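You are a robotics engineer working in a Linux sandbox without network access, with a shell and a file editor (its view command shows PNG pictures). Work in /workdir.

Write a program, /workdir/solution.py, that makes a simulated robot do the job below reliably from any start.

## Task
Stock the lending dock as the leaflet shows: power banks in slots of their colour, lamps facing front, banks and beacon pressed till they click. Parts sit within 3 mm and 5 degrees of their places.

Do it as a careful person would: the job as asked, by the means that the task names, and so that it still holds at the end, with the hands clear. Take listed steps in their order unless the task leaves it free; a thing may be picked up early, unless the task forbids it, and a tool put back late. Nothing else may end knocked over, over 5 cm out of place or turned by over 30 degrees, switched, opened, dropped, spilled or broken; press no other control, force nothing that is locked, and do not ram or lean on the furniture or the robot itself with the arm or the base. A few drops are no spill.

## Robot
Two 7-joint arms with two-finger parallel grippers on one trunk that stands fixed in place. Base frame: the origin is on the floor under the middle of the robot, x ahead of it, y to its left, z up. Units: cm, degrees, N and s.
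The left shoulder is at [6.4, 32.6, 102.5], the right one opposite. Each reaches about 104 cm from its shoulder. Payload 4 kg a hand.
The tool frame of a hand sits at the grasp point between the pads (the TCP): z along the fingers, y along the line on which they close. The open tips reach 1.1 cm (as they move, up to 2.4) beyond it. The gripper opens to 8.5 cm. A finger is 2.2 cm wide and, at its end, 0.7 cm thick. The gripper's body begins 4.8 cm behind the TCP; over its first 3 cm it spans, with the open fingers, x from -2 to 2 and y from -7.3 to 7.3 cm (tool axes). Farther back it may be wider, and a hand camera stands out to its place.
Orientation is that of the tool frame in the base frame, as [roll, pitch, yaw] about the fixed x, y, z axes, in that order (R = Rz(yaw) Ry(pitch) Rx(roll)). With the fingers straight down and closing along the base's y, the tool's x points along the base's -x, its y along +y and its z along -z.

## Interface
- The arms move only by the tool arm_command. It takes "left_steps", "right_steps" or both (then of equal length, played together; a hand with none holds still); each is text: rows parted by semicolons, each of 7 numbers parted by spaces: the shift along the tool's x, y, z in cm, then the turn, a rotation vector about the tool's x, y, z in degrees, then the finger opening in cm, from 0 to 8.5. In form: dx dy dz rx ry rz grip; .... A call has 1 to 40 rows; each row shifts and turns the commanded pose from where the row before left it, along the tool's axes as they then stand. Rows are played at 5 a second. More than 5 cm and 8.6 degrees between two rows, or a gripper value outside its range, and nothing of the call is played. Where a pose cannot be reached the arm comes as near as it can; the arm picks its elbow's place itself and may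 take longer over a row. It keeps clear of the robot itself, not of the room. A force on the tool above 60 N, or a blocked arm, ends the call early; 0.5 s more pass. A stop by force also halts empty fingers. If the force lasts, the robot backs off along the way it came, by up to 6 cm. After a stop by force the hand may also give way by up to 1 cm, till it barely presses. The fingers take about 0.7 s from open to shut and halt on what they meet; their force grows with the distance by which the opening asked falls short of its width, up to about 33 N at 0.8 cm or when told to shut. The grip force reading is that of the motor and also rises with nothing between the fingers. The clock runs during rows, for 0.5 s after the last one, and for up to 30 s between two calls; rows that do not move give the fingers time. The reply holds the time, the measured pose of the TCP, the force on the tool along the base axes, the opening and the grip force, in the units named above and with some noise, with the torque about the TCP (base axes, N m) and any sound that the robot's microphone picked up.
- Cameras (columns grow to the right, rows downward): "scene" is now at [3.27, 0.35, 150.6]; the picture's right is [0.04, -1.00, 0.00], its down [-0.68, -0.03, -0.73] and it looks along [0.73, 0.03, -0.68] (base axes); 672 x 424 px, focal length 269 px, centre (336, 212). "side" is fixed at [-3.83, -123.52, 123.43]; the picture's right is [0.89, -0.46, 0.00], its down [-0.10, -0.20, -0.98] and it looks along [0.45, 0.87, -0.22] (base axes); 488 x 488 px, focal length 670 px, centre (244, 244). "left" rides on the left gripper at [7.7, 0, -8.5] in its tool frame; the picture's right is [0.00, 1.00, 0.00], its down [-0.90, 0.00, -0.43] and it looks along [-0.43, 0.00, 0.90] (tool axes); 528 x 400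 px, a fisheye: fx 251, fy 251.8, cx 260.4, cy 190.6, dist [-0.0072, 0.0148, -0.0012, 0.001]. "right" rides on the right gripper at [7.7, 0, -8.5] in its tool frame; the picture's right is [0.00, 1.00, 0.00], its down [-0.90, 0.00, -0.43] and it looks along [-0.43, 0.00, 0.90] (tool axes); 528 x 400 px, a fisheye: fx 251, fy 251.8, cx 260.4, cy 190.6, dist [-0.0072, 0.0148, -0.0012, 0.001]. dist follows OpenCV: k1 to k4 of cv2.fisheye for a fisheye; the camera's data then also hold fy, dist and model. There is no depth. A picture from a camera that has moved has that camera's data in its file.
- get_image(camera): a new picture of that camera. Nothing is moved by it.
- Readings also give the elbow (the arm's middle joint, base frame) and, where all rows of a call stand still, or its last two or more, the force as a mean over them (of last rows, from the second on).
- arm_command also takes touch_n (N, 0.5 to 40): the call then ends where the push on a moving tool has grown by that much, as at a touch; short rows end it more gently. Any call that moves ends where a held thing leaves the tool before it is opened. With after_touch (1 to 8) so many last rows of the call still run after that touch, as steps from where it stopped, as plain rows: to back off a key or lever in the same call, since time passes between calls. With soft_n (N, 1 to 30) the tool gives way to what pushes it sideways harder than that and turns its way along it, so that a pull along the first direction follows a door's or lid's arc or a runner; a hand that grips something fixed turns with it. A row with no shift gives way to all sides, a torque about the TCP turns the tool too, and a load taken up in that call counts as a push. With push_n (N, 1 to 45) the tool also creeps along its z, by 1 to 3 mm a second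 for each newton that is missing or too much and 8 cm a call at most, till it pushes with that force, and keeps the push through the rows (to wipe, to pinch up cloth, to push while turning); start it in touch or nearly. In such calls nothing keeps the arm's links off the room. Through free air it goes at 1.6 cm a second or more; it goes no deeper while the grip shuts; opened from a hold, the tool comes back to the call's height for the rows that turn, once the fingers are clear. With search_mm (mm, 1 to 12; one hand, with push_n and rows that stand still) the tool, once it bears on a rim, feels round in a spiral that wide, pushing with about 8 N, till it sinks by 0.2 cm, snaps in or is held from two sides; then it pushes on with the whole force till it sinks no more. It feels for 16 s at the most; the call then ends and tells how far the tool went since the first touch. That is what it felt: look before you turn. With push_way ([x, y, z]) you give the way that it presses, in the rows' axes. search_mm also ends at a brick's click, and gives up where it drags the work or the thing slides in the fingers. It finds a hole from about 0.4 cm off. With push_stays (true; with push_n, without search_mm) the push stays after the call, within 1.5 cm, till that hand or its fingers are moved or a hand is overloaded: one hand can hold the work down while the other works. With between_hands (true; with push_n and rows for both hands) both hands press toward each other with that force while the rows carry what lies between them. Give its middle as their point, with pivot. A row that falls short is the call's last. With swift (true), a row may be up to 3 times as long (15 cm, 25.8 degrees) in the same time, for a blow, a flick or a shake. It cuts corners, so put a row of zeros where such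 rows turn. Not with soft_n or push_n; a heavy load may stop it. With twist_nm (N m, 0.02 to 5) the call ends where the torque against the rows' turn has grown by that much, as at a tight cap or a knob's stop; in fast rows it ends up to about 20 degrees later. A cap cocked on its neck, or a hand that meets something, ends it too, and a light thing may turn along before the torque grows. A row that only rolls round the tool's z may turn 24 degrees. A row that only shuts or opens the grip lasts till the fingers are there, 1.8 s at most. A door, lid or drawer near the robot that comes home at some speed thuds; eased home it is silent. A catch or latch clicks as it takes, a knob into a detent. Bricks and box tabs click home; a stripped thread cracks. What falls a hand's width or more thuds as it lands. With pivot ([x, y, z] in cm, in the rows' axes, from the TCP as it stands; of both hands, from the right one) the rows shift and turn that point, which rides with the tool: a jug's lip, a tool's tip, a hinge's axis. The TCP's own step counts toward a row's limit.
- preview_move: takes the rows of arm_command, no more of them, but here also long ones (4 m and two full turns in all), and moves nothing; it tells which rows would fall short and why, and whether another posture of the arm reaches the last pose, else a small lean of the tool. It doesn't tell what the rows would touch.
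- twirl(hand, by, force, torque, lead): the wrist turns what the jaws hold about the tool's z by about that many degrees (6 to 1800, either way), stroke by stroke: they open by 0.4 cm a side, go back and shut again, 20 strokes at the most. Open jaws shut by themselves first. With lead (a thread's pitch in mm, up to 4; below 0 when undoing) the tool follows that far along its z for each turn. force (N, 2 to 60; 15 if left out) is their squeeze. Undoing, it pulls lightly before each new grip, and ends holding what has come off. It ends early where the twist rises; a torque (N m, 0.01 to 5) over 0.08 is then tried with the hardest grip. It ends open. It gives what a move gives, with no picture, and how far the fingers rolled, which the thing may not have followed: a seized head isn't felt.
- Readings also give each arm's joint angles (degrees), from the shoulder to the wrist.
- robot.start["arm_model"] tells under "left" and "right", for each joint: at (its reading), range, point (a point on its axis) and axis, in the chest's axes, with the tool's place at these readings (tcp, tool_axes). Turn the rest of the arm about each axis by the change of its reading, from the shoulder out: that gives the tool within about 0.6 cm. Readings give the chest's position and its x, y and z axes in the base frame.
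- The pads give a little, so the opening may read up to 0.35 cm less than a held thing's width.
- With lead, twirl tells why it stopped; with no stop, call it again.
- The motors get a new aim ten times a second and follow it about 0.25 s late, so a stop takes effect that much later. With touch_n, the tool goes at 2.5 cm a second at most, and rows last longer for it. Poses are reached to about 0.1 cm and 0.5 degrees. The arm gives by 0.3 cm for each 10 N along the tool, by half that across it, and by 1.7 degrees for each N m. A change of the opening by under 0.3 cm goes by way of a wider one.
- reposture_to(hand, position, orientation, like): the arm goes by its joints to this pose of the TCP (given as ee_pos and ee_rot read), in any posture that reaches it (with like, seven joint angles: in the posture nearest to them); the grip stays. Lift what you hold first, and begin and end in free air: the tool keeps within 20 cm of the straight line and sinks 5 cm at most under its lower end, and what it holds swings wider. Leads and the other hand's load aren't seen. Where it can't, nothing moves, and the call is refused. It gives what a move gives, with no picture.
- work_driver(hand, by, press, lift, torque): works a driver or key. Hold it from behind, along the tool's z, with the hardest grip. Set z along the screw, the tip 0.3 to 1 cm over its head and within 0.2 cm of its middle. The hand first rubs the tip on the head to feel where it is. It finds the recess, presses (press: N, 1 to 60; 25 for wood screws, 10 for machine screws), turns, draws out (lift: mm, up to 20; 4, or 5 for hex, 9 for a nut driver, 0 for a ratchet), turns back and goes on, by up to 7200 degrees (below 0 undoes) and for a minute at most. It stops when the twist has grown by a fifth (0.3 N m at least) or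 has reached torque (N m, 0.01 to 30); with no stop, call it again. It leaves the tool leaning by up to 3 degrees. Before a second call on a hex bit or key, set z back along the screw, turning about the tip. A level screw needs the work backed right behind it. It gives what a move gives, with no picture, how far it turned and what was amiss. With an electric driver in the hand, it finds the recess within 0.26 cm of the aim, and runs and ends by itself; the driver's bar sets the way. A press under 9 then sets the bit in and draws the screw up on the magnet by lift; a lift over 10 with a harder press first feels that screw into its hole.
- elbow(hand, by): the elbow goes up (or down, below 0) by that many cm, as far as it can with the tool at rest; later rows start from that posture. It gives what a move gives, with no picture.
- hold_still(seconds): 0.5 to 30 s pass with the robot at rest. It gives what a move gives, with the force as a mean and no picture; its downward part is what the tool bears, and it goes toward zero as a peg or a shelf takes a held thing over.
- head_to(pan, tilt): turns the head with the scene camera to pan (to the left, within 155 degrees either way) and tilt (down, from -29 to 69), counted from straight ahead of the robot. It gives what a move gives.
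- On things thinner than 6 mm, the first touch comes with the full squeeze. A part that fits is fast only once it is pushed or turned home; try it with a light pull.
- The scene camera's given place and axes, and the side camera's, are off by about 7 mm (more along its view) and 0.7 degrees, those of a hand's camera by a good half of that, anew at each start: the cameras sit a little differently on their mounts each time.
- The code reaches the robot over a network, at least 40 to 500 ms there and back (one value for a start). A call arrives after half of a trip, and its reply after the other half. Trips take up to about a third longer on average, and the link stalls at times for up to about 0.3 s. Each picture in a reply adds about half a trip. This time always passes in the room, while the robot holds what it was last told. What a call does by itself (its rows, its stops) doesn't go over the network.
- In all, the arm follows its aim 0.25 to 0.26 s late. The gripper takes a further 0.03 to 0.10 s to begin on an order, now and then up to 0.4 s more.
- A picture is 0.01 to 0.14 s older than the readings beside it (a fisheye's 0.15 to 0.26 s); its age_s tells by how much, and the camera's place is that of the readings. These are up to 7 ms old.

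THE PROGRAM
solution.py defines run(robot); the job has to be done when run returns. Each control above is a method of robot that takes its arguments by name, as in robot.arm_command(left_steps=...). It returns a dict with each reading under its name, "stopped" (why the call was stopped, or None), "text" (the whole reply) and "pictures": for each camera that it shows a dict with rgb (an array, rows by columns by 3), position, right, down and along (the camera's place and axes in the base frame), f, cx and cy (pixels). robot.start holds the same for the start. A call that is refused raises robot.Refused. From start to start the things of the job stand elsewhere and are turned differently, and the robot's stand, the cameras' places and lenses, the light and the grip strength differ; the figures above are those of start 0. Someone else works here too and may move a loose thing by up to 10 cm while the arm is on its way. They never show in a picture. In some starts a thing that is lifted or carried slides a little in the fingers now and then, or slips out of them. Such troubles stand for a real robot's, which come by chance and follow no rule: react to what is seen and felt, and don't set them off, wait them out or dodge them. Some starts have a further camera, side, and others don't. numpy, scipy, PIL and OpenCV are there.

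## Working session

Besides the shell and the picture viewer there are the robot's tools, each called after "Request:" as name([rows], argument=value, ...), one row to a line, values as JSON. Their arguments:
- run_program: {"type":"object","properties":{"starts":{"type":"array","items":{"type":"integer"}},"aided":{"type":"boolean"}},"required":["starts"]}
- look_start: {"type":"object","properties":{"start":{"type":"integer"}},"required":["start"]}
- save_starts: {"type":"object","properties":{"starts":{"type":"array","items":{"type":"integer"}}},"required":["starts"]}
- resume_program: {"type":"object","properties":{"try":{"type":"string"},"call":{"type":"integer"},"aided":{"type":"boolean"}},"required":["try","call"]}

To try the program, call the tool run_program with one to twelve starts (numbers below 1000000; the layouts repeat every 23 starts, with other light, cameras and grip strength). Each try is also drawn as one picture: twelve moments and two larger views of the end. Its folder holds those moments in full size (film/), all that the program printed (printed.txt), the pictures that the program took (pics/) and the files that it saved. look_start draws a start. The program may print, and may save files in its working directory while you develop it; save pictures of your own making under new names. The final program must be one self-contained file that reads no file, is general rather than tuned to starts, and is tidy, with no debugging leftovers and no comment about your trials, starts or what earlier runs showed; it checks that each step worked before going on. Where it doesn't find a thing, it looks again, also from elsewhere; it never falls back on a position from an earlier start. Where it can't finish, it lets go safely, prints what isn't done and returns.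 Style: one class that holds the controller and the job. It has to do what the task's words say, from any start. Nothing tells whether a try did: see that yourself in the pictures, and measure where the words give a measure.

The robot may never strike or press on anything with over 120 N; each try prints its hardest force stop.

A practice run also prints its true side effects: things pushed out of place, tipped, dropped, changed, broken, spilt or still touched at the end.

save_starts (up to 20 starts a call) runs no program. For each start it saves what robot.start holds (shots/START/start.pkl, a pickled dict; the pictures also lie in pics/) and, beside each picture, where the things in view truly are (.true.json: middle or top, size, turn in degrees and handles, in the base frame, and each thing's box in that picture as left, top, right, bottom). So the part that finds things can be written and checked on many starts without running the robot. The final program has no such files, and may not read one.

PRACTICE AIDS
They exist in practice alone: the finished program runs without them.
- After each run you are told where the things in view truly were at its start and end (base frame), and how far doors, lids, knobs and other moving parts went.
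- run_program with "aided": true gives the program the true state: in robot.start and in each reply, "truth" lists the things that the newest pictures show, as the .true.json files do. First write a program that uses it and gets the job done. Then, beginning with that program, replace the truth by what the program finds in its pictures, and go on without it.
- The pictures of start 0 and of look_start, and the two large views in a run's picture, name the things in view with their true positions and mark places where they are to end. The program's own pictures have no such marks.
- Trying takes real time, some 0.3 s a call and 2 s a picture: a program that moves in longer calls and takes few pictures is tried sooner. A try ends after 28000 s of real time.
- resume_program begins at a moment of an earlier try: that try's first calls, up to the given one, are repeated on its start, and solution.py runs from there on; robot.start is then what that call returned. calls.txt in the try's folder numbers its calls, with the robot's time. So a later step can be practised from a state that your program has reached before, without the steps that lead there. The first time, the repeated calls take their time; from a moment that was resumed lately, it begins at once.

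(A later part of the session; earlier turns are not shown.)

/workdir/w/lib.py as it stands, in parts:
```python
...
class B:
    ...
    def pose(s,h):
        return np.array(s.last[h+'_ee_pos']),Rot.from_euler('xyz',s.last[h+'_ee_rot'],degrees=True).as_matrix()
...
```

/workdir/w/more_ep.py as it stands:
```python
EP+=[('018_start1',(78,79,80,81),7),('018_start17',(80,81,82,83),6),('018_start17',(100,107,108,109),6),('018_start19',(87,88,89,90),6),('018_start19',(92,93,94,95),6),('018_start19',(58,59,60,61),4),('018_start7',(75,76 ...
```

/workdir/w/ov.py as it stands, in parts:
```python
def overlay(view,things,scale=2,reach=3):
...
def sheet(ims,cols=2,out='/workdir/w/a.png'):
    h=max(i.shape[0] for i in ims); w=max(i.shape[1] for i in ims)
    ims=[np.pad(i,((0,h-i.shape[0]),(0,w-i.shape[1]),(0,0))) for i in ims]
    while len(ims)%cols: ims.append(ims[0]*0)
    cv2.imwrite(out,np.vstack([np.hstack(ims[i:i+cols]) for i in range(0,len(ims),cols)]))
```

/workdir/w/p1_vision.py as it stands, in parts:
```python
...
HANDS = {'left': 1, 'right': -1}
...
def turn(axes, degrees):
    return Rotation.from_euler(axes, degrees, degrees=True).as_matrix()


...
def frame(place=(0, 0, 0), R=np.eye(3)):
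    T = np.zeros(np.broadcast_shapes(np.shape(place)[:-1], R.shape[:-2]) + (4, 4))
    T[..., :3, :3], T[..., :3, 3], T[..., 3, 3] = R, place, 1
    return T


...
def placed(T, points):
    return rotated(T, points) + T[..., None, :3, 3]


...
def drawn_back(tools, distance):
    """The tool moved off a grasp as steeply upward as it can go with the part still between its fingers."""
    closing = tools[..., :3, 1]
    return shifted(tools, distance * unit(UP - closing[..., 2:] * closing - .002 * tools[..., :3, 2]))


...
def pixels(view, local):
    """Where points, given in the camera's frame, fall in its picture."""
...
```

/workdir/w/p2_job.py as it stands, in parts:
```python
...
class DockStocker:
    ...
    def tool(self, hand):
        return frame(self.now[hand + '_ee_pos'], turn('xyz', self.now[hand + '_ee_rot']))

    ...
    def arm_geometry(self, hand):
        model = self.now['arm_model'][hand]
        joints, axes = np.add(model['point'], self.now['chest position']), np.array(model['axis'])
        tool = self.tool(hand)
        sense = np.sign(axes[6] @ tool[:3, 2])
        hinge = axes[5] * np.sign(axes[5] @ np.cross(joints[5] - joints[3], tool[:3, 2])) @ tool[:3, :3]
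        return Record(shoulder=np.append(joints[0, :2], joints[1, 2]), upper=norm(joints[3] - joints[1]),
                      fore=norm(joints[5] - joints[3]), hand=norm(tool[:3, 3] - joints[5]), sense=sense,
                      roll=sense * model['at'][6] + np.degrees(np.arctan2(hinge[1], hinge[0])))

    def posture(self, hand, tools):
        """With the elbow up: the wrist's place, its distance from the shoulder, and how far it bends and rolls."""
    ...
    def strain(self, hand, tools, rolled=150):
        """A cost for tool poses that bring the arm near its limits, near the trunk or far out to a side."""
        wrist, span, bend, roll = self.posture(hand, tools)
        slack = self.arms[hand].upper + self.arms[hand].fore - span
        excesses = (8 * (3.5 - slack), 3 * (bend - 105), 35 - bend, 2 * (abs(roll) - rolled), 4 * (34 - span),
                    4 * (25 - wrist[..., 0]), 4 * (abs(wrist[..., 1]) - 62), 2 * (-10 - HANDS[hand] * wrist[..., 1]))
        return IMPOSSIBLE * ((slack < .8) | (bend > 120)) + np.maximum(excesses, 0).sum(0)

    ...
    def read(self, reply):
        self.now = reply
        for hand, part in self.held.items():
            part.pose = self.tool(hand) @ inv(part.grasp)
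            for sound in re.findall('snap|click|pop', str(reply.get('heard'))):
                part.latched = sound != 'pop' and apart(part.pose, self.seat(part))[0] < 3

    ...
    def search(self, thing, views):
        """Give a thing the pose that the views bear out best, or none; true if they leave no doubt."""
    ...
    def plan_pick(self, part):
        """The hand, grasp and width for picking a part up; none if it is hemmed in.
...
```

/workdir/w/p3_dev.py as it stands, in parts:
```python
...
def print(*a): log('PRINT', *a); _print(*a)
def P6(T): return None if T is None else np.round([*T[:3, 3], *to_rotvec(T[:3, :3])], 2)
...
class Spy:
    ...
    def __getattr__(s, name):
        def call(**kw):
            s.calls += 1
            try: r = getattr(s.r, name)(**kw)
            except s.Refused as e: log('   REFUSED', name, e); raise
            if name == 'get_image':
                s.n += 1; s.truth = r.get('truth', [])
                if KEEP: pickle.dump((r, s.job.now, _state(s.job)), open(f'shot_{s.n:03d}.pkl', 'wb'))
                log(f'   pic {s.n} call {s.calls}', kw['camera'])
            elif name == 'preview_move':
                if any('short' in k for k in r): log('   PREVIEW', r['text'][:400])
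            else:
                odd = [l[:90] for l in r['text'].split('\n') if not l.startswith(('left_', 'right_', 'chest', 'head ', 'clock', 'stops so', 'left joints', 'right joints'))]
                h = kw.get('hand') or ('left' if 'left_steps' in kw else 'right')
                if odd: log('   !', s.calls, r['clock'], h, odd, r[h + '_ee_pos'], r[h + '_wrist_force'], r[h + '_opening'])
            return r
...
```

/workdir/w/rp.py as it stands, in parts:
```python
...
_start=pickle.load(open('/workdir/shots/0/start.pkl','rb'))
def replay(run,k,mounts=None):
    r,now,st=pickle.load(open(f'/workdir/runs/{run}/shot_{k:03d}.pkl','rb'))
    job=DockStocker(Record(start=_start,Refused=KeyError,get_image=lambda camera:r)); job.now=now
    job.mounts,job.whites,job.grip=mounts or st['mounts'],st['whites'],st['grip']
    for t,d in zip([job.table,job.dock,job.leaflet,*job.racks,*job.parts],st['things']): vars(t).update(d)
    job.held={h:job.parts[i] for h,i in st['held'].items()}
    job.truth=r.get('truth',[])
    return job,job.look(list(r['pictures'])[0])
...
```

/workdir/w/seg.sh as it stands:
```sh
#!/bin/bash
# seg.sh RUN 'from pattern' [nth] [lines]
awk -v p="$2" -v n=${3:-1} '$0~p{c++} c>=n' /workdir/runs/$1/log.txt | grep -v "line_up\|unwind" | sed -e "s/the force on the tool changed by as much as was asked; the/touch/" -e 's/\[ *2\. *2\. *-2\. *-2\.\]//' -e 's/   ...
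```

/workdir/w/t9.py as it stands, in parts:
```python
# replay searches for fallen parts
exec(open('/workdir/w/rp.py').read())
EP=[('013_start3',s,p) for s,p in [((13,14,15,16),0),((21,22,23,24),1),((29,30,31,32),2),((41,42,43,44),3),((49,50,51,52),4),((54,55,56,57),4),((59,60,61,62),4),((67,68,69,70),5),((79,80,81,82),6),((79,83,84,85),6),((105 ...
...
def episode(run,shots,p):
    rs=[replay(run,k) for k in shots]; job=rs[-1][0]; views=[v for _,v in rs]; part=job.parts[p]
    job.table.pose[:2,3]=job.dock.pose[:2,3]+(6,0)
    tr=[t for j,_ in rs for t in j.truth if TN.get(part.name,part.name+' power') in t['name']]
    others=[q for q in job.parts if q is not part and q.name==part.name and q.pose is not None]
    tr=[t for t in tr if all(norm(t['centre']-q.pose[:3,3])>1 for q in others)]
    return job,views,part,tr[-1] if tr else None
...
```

```bash
cd /workdir; grep -h "NO ROUTE\|tight route" runs/022_*/log.txt | sed 's/  */ /g' | cut -c1-190 | head -24; echo; w/seg.sh 022_start1 'DROPPING teal' 1 12 200; echo; w/seg.sh 022_start14 'DROPPING yellow' 1 14 220; echo;  w/seg.sh 022_start14 'DROPPING yellow' 2 16 200
```

```text
 253.8 route(0.4s) DROPP NO ROUTE right from [ 42. -41.97 103.93 -127.07 127.29 -0. ] to [ 49. -16.07 88.76 121.66 -11.72 122.13]
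 266.7 route(0.3s) DROPP NO ROUTE right from [ 42.01 -41.98 103.92 -127.23 127.23 -0.11] to [ 49. -16.07 88.76 121.66 -11.72 122.13]
 304.1 route(0.3s) DROPP NO ROUTE right from [ 41.92 -42.09 103.99 127.23 -127.23 -0.11] to [ 49.01 -15.98 88.76 121.27 -11.16 121.72]
 318.0 route(0.5s) DROPP NO ROUTE right from [ 41.97 -42.03 103.94 127.29 -127.07 0. ] to [ 49.01 -15.98 88.76 121.27 -11.16 121.72]
 355.3 route(0.3s) DROPP NO ROUTE right from [ 41.94 -42.06 104.01 -127.41 126.75 0. ] to [ 49.01 -15.98 88.75 121.33 -11.2 121.81]
 369.1 route(0.3s) DROPP NO ROUTE right from [ 42.01 -41.96 104.01 -126.96 127.4 -0. ] to [ 49.01 -15.98 88.75 121.33 -11.2 121.81]
 404.4 route(0.3s) DROPP NO ROUTE right from [ 42.04 -42.01 104.06 127.01 -127.45 0.11] to [ 48.99 -16.06 88.78 121.52 -11.86 122.04]
 417.3 route(0.3s) DROPP NO ROUTE right from [ 42.02 -42.03 103.96 127.01 -127.45 0.11] to [ 48.99 -16.06 88.78 121.52 -11.86 122.04]
 877.5 route(0.6s) DROPP NO ROUTE right from [ 54.3 -18.04 92.7 -0.17 129.9 -0.01] to [ 42. -42. 103.98 127.28 -127.28 -0. ]
 315.5 route(0.2s) DROPP NO ROUTE right from [ 55.28 -28.41 99.71 36.94 136.25 75.89] to [ 74.03 -34.12 91.24 45.32 169.2 -1.97]
 465.0 route(0.2s) DROPP NO ROUTE left from [ 56.78 11.15 106.24 1.01 134.98 -72.19] to [ 65.7 -5.05 92.61 0.02 165. -0. ]
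 465.0 route(0.2s) DROPP NO ROUTE left from [ 56.78 11.15 106.24 1.01 134.98 -72.19] to [ 65.7 -5.05 92.61 0.02 165. -0. ]
1525.8 route(0.6s) DROPP NO ROUTE left from [ 49.34 9.44 99.01 34.84 90.35 -122.47] to [ 42. 42. 104.01 127.28 -127.28 -0. ]
1088.8 route(0.4s) DROPP NO ROUTE right from [ 53.45 -11.88 104.44 5.88 136.11 108.41] to [ 55.4 18.03 92.63 0.01 165. 0. ]
1271.3 route(0.8s) DROPP NO ROUTE right from [ 53.07 12.92 91.14 -0.23 105. 0.25] to [ 52.77 4.53 96. -86.26 -107.05 -63.35]
1274.4 route(0.9s) DROPP NO ROUTE right from [ 53.06 12.85 100.11 -0.12 105. 0.2 ] to [ 52.77 4.53 96. -86.26 -107.05 -63.35]
1865.0 route(0.2s) DROPP tight route left 0.49

DROPPING teal 0.94 [ 60.58 -18.34 92.59 1.01 0.66 -4.43]
PRINT teal: it is not in the fingers
[13s] 171.0 search(1.0s) teal [ 46.89 -14.1 91.02 37.74 -22.09 -88.11] [ 1. 1. -2. -2.] err [-8.51 3.1 9.22] yaw -85.4 tilt 39.3/90 [-0.02/0.83 0.82/0.63]
[14r][15r][16r] 211.4 search(4.5s) teal [ 55.47 -17.26 81.84 -9.05 -89.87 -8.23] [ 0. -8. 0. -8.] err [ 0.07 -0.06 0.04] yaw -0.0 tilt 90.2/90 [-0.53/0.13 0.76/0.84]
[17r][18r][19r] 253.8 search(4.7s) teal [ 55.43 -17.23 81.78 -8.03 -89.94 -8.63] [ 0. -9. 0. -9.] err [ 0.03 -0.03 -0.02] yaw 0.4 tilt 90.2/90 [-0.45/0.18 0.76/0.84]
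 253.8 plan_pick(2.8s) teal right at [0. 0. 6.52] z [-0. 0. -1.] cam [ 1. 0. -0.] w 6.0
 PREVIEW right hand would fall short: row 13, 14, 15, 16, 17, 20, 22 (row 13: joint 4, 7 at its end (1 is at the shoulder); short by 0.6 cm and 2.0 degrees; another posture of the arm reaches the last
 253.8 route(0.4s) DROPP NO ROUTE right from [ 42. -41.97 103.93 -127.07 127.29 -0. ] to [ 49. -16.07 88.76 121.66 -11.72 122.13]
 PREVIEW right hand would fall short: row 13, 14, 15, 16, 18, 19, 20, 22 (row 13: joint 4 at its end (1 is at the shoulder); short by 0.5 cm and 2.0 degrees; another posture of the arm reaches the las
 266.7 route(0.3s) DROPP NO ROUTE right from [ 42.01 -41.98 103.92 -127.23 127.23 -0.11] to [ 49. -16.07 88.76 121.66 -11.72 122.13]
PRINT teal: the right hand finds no free way
[20s] 266.7 search(1.2s) teal [ 52.31 -15.84 85.88 -20.13 91.33 -38.33] [ 0. -0. 0. 0.] err [-3.09 1.36 4.08] yaw -0.4 tilt 91.2/90 [-0.02/0.83 0.51/0.68]

DROPPING yellow 0.14 [ 58.71 26.84 94.97 -0.08 -0.25 146.58]
 ! 294 723.9 left ['heard: thud'] [58.68, 26.85, 98.99] [-0.4, -0.3, 0.0] 6.85
PRINT yellow: it is not in the fingers
[50s] 734.8 search(0.9s) yellow [ 51.14 28.52 80.7 -124.74 28.91 107.21] [ 2. -0. -0. 0.] err [-2.26 -1.28 3.8 ] yaw 7.4 tilt 99.3/113 [-0.82/0.23 0.93/0.94]
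[51l][52l][53l] 768.7 search(3.8s) yellow [ 53.41 29.74 76.91 -132.82 37.22 87.64] [18. -1. -9. 0.] err [ 0.01 -0.06 0.01] yaw -0.0 tilt 113.3/113 [-0.9/0.11 0.94/0.95]
 768.7 plan_pick(1.6s) yellow left at [-1.14 0. 3.36] z [ 0.64 0. -0.77] cam [-0.77 0. -0.64] w 6.0
 ! 319 784.7 left ['the left upper arm leant on something, up to 116 N', 'hardest press of base, trunk or arm so far: 112 N', 'stopped in row 15 (left hand): the arm was blocked (upper arm on something outside); the c'] 
PRINT yellow: the left hand was stopped on its way
 ! 321 786.5 left ['the left upper arm leant on something, up to 129 N', 'hardest press of base, trunk or arm so far: 128 N', 'stopped in row 3 (left hand): the arm was blocked (upper arm on something outside); the co'] 
PRINT yellow: the left hand was stopped on its way
 ! 323 788.2 left ['the left upper arm leant on something, up to 124 N', 'hardest press of base, trunk or arm so far: 128 N', 'stopped in row 3 (left hand): the arm was blocked (upper arm on something outside); the co'] 
PRINT yellow: the left hand was stopped on its way
 ! 325 789.9 left ['the left upper arm leant on something, up to 66 N', 'hardest press of base, trunk or arm so far: 128 N', 'stopped in row 2 (left hand): the arm was blocked (upper arm on something outside); the co'] [
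PRINT yellow: the left hand was stopped on its way

DROPPING yellow 0.61 [ 67.72 -22.83 93.95 -0.23 0.53 -12.48]
 ! 364 886.1 right ['heard: thud', 'hardest press of base, trunk or arm so far: 128 N'] [67.85, -22.82, 98.07] [0.2, -0.4, 0.1] 6.85
 ! 365 887.6 right ['hardest press of base, trunk or arm so far: 128 N'] [67.85, -22.82, 98.04] [-0.4, -0.4, 0.4] 6.85
 ! 366 889.2 right ['hardest press of base, trunk or arm so far: 128 N'] [67.85, -22.82, 98.05] [-0.8, 0.3, -0.8] 0.02
PRINT yellow: it is not in the fingers
 ! 367 890.4 right ['hardest press of base, trunk or arm so far: 128 N'] [67.85, -22.82, 98.04] [0.0, 0.4, 0.1] 1.49
 ! 368 892.4 right ['hardest press of base, trunk or arm so far: 128 N'] [67.86, -22.75, 105.12] [-0.3, -0.5, -0.1] 1.49
 ! 370 902.0 right ['hardest press of base, trunk or arm so far: 128 N'] [44.37, -40.23, 104.22] [0.3, -0.5, -0.5] 1.49
 ! 371 904.5 right ['hardest press of base, trunk or arm so far: 128 N'] [41.92, -42.04, 104.04] [0.1, 0.1, -0.3] 1.49
[59s] 904.5 search(1.2s) yellow [ 82.29 -23.36 77.08 71.81 -64.53 65.99] [ 0. 0. -0. -0.] err [-1.41 0.34 2.28] yaw 3.6 tilt 89.4/90 [-0.83/0.18 0.87/0.86]
 ! 374 911.3 right ['hardest press of base, trunk or arm so far: 128 N'] [76.83, -22.44, 97.92] [0.5, -0.2, -0.2] 8.53
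 ! 375 912.3 right ['hardest press of base, trunk or arm so far: 128 N'] [76.83, -22.44, 97.92] [0.1, -0.7, -0.3] 8.53
[60r] ! 378 920.9 right ['hardest press of base, trunk or arm so far: 128 N'] [76.49, -18.67, 97.3] [-0.2, -0.4, 0.1] 8.53
 ! 379 921.9 right ['hardest press of base, trunk or arm so far: 128 N'] [76.51, -18.68, 97.34] [-0.5, 0.6, 0.1] 8.53
[61r] ! 382 926.4 right ['hardest press of base, trunk or arm so far: 128 N'] [77.5, -28.64, 97.49] [0.4, 0.0, -0.5] 8.53
 ! 383 927.4 right ['hardest press of base, trunk or arm so far: 128 N'] [77.5, -28.63, 97.49] [0.3, 0.0, -0.1] 8.53
```

```bash
cd /workdir; sed -i "s/'stops so', 'left joints'/'stops so', 'hardest press', 'left joints'/" w/p3_dev.py; grep -v "^ *! .*\['hardest press[^']*'\] " runs/022_start14/log.txt > /tmp/l && cp /tmp/l runs/022_start14/log.txt
grep "leant" runs/022_start14/log.txt | sed 's/.*\] \[\([^]]*\)\] \[[^]]*\] .*/\1/' | head -7 | tr '\n' ';'; echo; grep "SHOVE\|search.*yellow" runs/022_start14/log.txt | tail -22 | sed 's/  */ /g' | grep SHOVE | cut -c1-170
cat > w/t6.py <<'E'
exec(open('/workdir/w/rp.py').read())
ims=[]
for k in (53,54,55,56):
    j,v=replay('022_start14',k); 
    print(k,v.camera,'L',P6(j.tool('left')),j.now['left_elbow'],j.now['left_joint angles'])
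    if k in (54,): ims.append(overlay(v,[],1))
ims.append(cv2.imread('/workdir/runs/022_start14/film.png')[600:,:640])
sheet(ims,2)
m=_start['arm_model']['left']; print(m['range']); print(np.round(m['point'],1))
E
python3 w/t6.py
```

```text
49.33, 32.49, 86.18;49.19, 32.15, 86.56;49.26, 32.14, 87.25;49.25, 32.03, 87.31;42.09, 42.04, 103.99;48.43, 34.07, 88.24;48.39, 33.8, 88.41;
 932.3 plan_shove(1.2s) SHOVE yellow right at [ 83.9 -31.44 77.22] z [ 0.47 0.02 -0.88] push [-2.78 15.76 0. ]
1005.2 plan_shove(0.8s) SHOVE yellow right at [ 80.39 -17.3 77.3 ] z [ 0.34 0.21 -0.92] push [ 0. 16. 0.]
1080.4 plan_shove(1.9s) SHOVE yellow left at [78.05 -1.21 77.27] z [ 0.23 -0.36 -0.9 ] push [ 5.47 15.04 0. ]
1153.4 plan_shove(2.6s) SHOVE yellow left at [85. 12.15 77.31] z [ 0.4 -0.01 -0.92] push [ 2.78 15.76 0. ]
1225.6 plan_shove(2.1s) SHOVE yellow left at [89.01 26.12 77.22] z [ 0.47 -0. -0.88] push [ 0. 16. 0.]
1292.9 plan_shove(2.1s) SHOVE yellow left at [88.33 56.42 77.14] z [ 0.52 0.04 -0.85] push [ 2.78 -15.76 0. ]
1369.2 plan_shove(1.5s) SHOVE yellow left at [92.36 26.23 77.14] z [ 0.52 0.04 -0.85] push [ 0. 16. 0.]
53 left L [  53.54   23.3    97.49 -116.72  121.44   30.48] [31.34, 25.99, 135.62] [16.3, 38.3, -10.3, 69.9, 21.8, 89.1, 63.3]
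54 scene L [  41.99   42.02  103.98  127.23 -127.23   -0.33] [12.44, 37.68, 143.93] [-32.4, 11.0, -22.1, 96.4, 4.4, 73.6, 99.4]
55 left L [ 43.61  28.11  99.14  -8.75 160.72  -6.62] [6.95, 34.32, 144.73] [-29.5, 2.4, -36.3, 119.2, 0.0, 39.4, 167.2]
56 left L [ 53.3   32.21  98.13 107.72 137.4  -41.18] [32.81, 34.31, 135.11] [-1.5, 39.4, 17.6, 68.7, -26.3, 95.7, -83.7]
[[-175.0, 175.0], [-126.0, 126.0], [-175.0, 175.0], [2.0, 145.0], [-175.0, 175.0], [-117.0, 117.0], [-175.0, 175.0]]
[[  6.   33.  -12.8]
 [  6.4  32.6   0. ]
 [ 16.9  43.   15. ]
 [ 26.6  53.5  30.5]
 [ 39.   37.7  35.9]
 [ 45.5  29.7  38.5]
 [ 45.5  29.7  21.8]]
```

View /workdir/w/a.png

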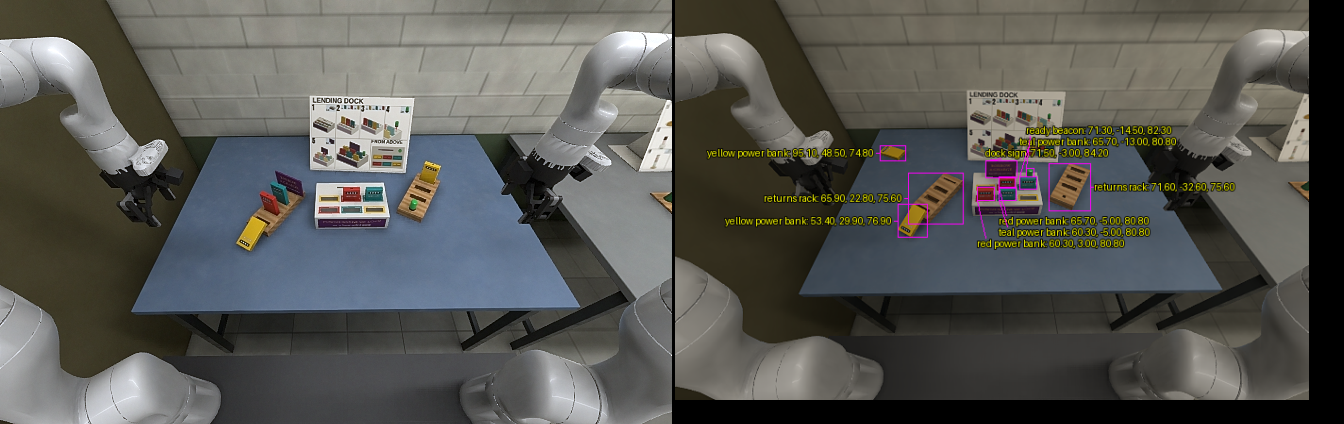

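```bash
cd /workdir; cat > w/t6.py <<'E'
exec(open('/workdir/w/rp.py').read())
j,v=replay('022_start14',54)
im=overlay(v,[],3)[500:1272,0:900]
for y in (55,60,65,70,75):
    P=np.array([(x,y,0) for x in np.arange(20,110,1.)])
    for u in pixels(v,placed(inv(v.pose),P)): cv2.circle(im,(int(u[0]*3),int(u[1]*3-500)),1,(0,255,255) if y%10==0 else (0,0,255),-1)
cv2.imwrite('/workdir/w/a.png',im); print(P6(j.dock.pose))
rows=[]
for f in glob.glob('/workdir/runs/0[12][6-92]_*/shot_*.pkl'):
    if '/012' in f: continue
    r,now,st=pickle.load(open(f,'rb')); D=st['things'][1]['pose']
    if D is None: continue
    for h in HANDS:
        T=frame(now[h+'_ee_pos'],turn('xyz',now[h+'_ee_rot'])); w,span,bend,roll=j.posture(h,T)
        rows.append((h,f[14:-4],HANDS[h]*now[h+'_elbow'][1],now[h+'_elbow'][2],D[1,3],span,HANDS[h]*w[1],bend))
pickle.dump(rows,open('/tmp/rows.pkl','wb'))
for h in HANDS:
    R=sorted([r for r in rows if r[0]==h],key=lambda r:-r[2]); print(h,len(R),np.percentile([r[2] for r in R],[50,90,99]))
    for r in R[:7]: print('  ',r[1],np.round(r[2:]))
    R=[r for r in R if r[1][:3] in('016','019')]; print(' main',[(r[1][9:],round(r[2]),round(r[4])) for r in R[:5]],'min span',min(r[5] for r in R))
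E
python3 w/t6.py
```

```text
[65.47 -5.08 77.51 -0.    0.   -0.12]
left 2187 [34.38 37.79 43.44]
   019_start205/shot_035 [ 60. 119. -10.  54.  48.  56.]
   022_start14/shot_093 [57. 97. -5. 46. 28. 94.]
   022_start14/shot_094 [57. 97. -5. 46. 28. 94.]
   018_start7/shot_067 [ 53. 134.   0.  44.  39.  58.]
   018_start7/shot_066 [ 53. 134.   0.  44.  39.  58.]
   022_start17/shot_077 [ 51. 125.  10.  51.  54.  75.]
   022_start14/shot_081 [ 51. 127.  -5.  69.  62.  63.]
 main [('205/shot_035', 60, -10), ('207/shot_037', 49, 5), ('207/shot_036', 49, 5), ('207/shot_038', 49, 5), ('202/shot_037', 49, 10)] min span 29.859447372810415
right 2187 [33.54 36.84 54.67]
   018_start1/shot_027 [ 71. 107. -10.  64.  78.  98.]
   022_start19/shot_091 [ 66. 108.   5.  41.  41.  96.]
   022_start19/shot_090 [ 66. 108.   5.  41.  41.  96.]
   022_start7/shot_052 [ 63. 127.  -0.  36.  37.  53.]
   022_start7/shot_053 [ 63. 127.  -0.  36.  37.  53.]
   022_start14/shot_124 [ 62. 103.  -5.  54.  41.  92.]
   022_start14/shot_123 [ 62. 103.  -5.  54.  41.  92.]
 main [('107/shot_014', 41, -10), ('208/shot_014', 41, -10), ('208/shot_013', 41, -10), ('205/shot_030', 41, -10), ('204/shot_020', 41, -10)] min span 31.03808738377991
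```

View /workdir/w/a.png

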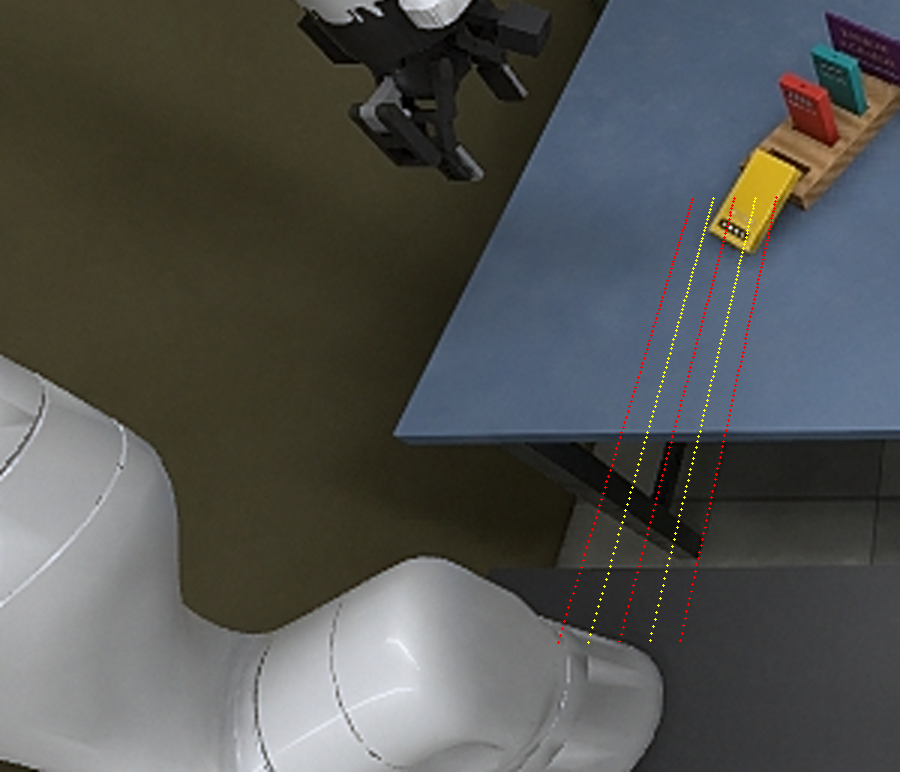

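```bash
cd /workdir; cat > w/t6.py <<'E'
exec(open('/workdir/w/rp.py').read())
j,_=replay('022_start14',54)
for run,ks in (('019_start205',range(31,39)),('022_start14',range(91,96)),('022_start19',range(88,92)),('022_start7',range(50,54))):
    for k in ks:
        r,now,st=pickle.load(open(f'/workdir/runs/{run}/shot_{k:03d}.pkl','rb')); h='left' if run in('019_start205','022_start14') else 'right'
        T=frame(now[h+'_ee_pos'],turn('xyz',now[h+'_ee_rot']))
        print(run[4:],k,list(r['pictures'])[0][0],list(st['held']),np.round(T[:3,3]),T[:3,2].round(1),'el',np.round(now[h+'_elbow']),np.int32(now[h+'_joint angles']),np.round(j.posture(h,T)[1:]))
E
python3 w/t6.py
cat > solution.py <<'E'
def run(robot):
    print(robot.preview_move(left_steps='0 0 -3 0 0 0 8; 0 5 0 0 20 0 8')['text'])
    r=robot.elbow(hand='left',by=20); print(r['text'][-500:])
    r=robot.elbow(hand='left',by=20); print(r['left_elbow'], r['clock'], r['stopped'])
E
```

```text
start205 31 r ['right'] [ 42.  42. 104.] [-0.  0. -1.] el [ 13.  37. 144.] [-28  10 -17  96   3  73 100] [50. 75. 91.]
start205 32 l ['right'] [71. -6. 96.] [ 0.3 -0.7 -0.6] el [ 40.  36. 127.] [ -4  54 -41  74 -22  24  99] [ 58.  35. 123.]
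start205 33 r ['right'] [71. -6. 96.] [ 0.3 -0.7 -0.6] el [ 40.  36. 127.] [ -4  54 -41  74 -22  24  99] [ 58.  35. 123.]
start205 34 r [] [71. -6. 96.] [ 0.3 -0.7 -0.6] el [ 40.  36. 127.] [ -4  54 -41  74 -22  24  99] [ 58.  35. 123.]
start205 35 l [] [70. 23. 91.] [ 0.4 -0.8 -0.4] el [ 33.  60. 119.] [-43  67 -54  85 -30  33 108] [ 54.  56. 133.]
start205 36 l ['left'] [76. -5. 92.] [ 0.  -0.9 -0.4] el [ 47.  34. 110.] [  0  80 -45  28 -21  67  91] [71. 73. 99.]
start205 37 r ['left'] [76. -5. 92.] [ 0.  -0.9 -0.4] el [ 47.  34. 110.] [  0  80 -45  28 -21  67  91] [71. 73. 99.]
start205 38 l ['left'] [76. -5. 92.] [ 0.  -0.9 -0.4] el [ 47.  34. 110.] [  0  80 -45  28 -21  67  91] [71. 73. 99.]
start14 91 l [] [71. 24. 96.] [ 0.1  0.2 -1. ] el [ 38.  23. 128.] [18 52 12 41  4 85 52] [69. 87. 44.]
start14 92 l [] [66. 18. 86.] [ 0.5  0.7 -0.5] el [ 35.  11. 123.] [ 38  60  -1  72  63  75 137] [ 60.  80. 136.]
start14 93 l ['left'] [ 48.  -2. 102.] [-0.1 -1.   0.3] el [40. 57. 97.] [-33  98 -81 101 149 -34  74] [ 46.  94. -71.]
start14 94 r ['left'] [ 48.  -2. 102.] [-0.1 -1.   0.3] el [40. 57. 97.] [-33  98 -81 101 149 -34  74] [ 46.  94. -71.]
start14 95 r ['right'] [ 42.  42. 104.] [-0. -0. -1.] el [ 12.  38. 144.] [-34  11 -24  96   4  73  99] [49. 75. 91.]
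start19 88 l [] [ 42. -42. 104.] [-0. -0. -1.] el [ 13. -35. 144.] [-15   9   0  97   0  73 -76] [49. 75. 89.]
start19 89 r [] [49.  6. 89.] [ 0. -0. -1.] el [ 34. -19. 131.] [ 27  47 -29  68  23  69 -38] [61. 67. 29.]
start19 90 l ['right'] [ 43. -11. 103.] [-0.1  1.   0.2] el [ 31. -66. 108.] [-51  84 -68 112 -39  49 -19] [ 41.  96. -10.]
start19 91 r ['right'] [ 43. -11. 103.] [-0.1  1.   0.2] el [ 31. -66. 108.] [-51  84 -68 112 -39  49 -19] [ 41.  96. -10.]
start7 50 r [] [ 68. -30.  96.] [-0.1  0.1 -1. ] el [ 39. -36. 129.] [ -3  51  -5  41  -2  90 -64] [69. 90. 67.]
start7 51 r [] [ 70. -31.  85.] [ 0. -0. -1.] el [ 41. -36. 127.] [ -3  55 -13  55  12  68 -25] [65. 69. 26.]
start7 52 l ['right'] [ 43. -10. 103.] [ 0.2  0.8 -0.5] el [ 23. -63. 127.] [-59  55 -92 122  10  22  72] [  36.   53. -146.]
start7 53 r ['right'] [ 43. -10. 103.] [ 0.2  0.8 -0.5] el [ 23. -63. 127.] [-59  55 -92 122  10  22  72] [  36.   53. -146.]
```

Request:
run_program(starts=[0], aided=true)

```text
start 0: the program ran to its end; ended at 4 s after 3 calls; force stops 0; side effects: none; picture: runs/023_start0/film.png
truly, at the start (base frame, cm): dock sign middle [72.3, 32.5, 80.3], turned -97.0 degrees; red power bank middle [72.2, -20.8, 80.2], turned -83.0 degrees; teal power bank middle [66.5, 33.2, 80.2], turned -97.0 degrees; yellow power bank middle [55.1, 34.6, 80.2], turned 83.0 degrees; yellow power bank middle [77.8, -20.1, 80.2], turned -83.0 degrees; red power bank middle [60.8, 33.9, 80.2], turned -97.0 degrees; teal power bank middle [66.5, -21.5, 80.2], turned 97.0 degrees; ready beacon middle [60.6, -22.2, 78.5], turned -83.0 degrees; returns rack middle [63.6, 33.6, 75.6], turned -97.0 degrees
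truly, at the end (base frame, cm): dock sign middle [72.3, 32.5, 80.3], turned -97.0 degrees; red power bank middle [72.2, -20.8, 80.2], turned -83.0 degrees; teal power bank middle [66.5, 33.2, 80.2], turned -97.0 degrees; yellow power bank middle [55.1, 34.6, 80.2], turned 83.0 degrees; yellow power bank middle [77.8, -20.1, 80.2], turned -83.0 degrees; red power bank middle [60.8, 33.9, 80.2], turned -97.0 degrees; teal power bank middle [66.5, -21.5, 80.2], turned 97.0 degrees; ready beacon middle [60.6, -22.2, 78.5], turned -83.0 degrees; returns rack middle [63.6, 33.6, 75.6], turned -97.0 degrees
every row is in reach
6.6, 143.53]
left hand out of reach, approached as far as the arm can: row 1
right_ee_pos: [33.21, -54.83, 109.32]
right_ee_rot: [-180.0, 0.0, -180.0]
right_wrist_force: [-0.2, -0.3, -0.6]
right_wrist_torque: [-0.03, 0.0, 0.01]
right_opening: 8.51
right_finger_force: 0.2
right_joint angles: [-27.2, 4.8, 13.0, 92.8, -1.1, 82.5, -139.7]
right_elbow: [8.76, -35.56, 144.69]
chest position: [-0.0, 0.0, 102.48]
chest axes: [[1.0, 0.0, 0.0], [0.0, 1.0, 0.0], [0.0, 0.0, 1.0]]
head pan, tilt: [2.3, 43.1]
[14.83, 36.6, 143.53] 3.8 None
```

```bash
cd /workdir; cat > w/t6.py <<'E'
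import sys; sys.argv=sys.argv[:1]; __name__='x'
exec(open('/workdir/w/t9.py').read())
job,views,part,t=episode('022_start14',(50,51,52,53),2); job.search(part,views)
h,G,w=job.plan_pick(part); T=drawn_back(part.pose@G,7); print(h,T[:3,3],T[:3,2],job.posture(h,T),job.strain(h,T))
E
python3 w/t6.py; python3 - <<'E'
import cv2,glob
f=sorted(glob.glob('/workdir/shots/*/pics/*side.png'))[:3]; print(f)
import numpy as np
cv2.imwrite('/workdir/w/a.png',np.hstack([cv2.imread(x) for x in f]))
E
```

```text
left [50.39 31.59 83.63] [ 0.82 -0.49 -0.29] (array([25.  , 46.87, 92.55]), np.float64(25.530925364994314), np.float64(76.88398971084084), np.float64(-150.3709399624006)) 34.62421315659549
['/workdir/shots/0/pics/000_side.png', '/workdir/shots/1/pics/000_side.png', '/workdir/shots/10/pics/000_side.png']
```

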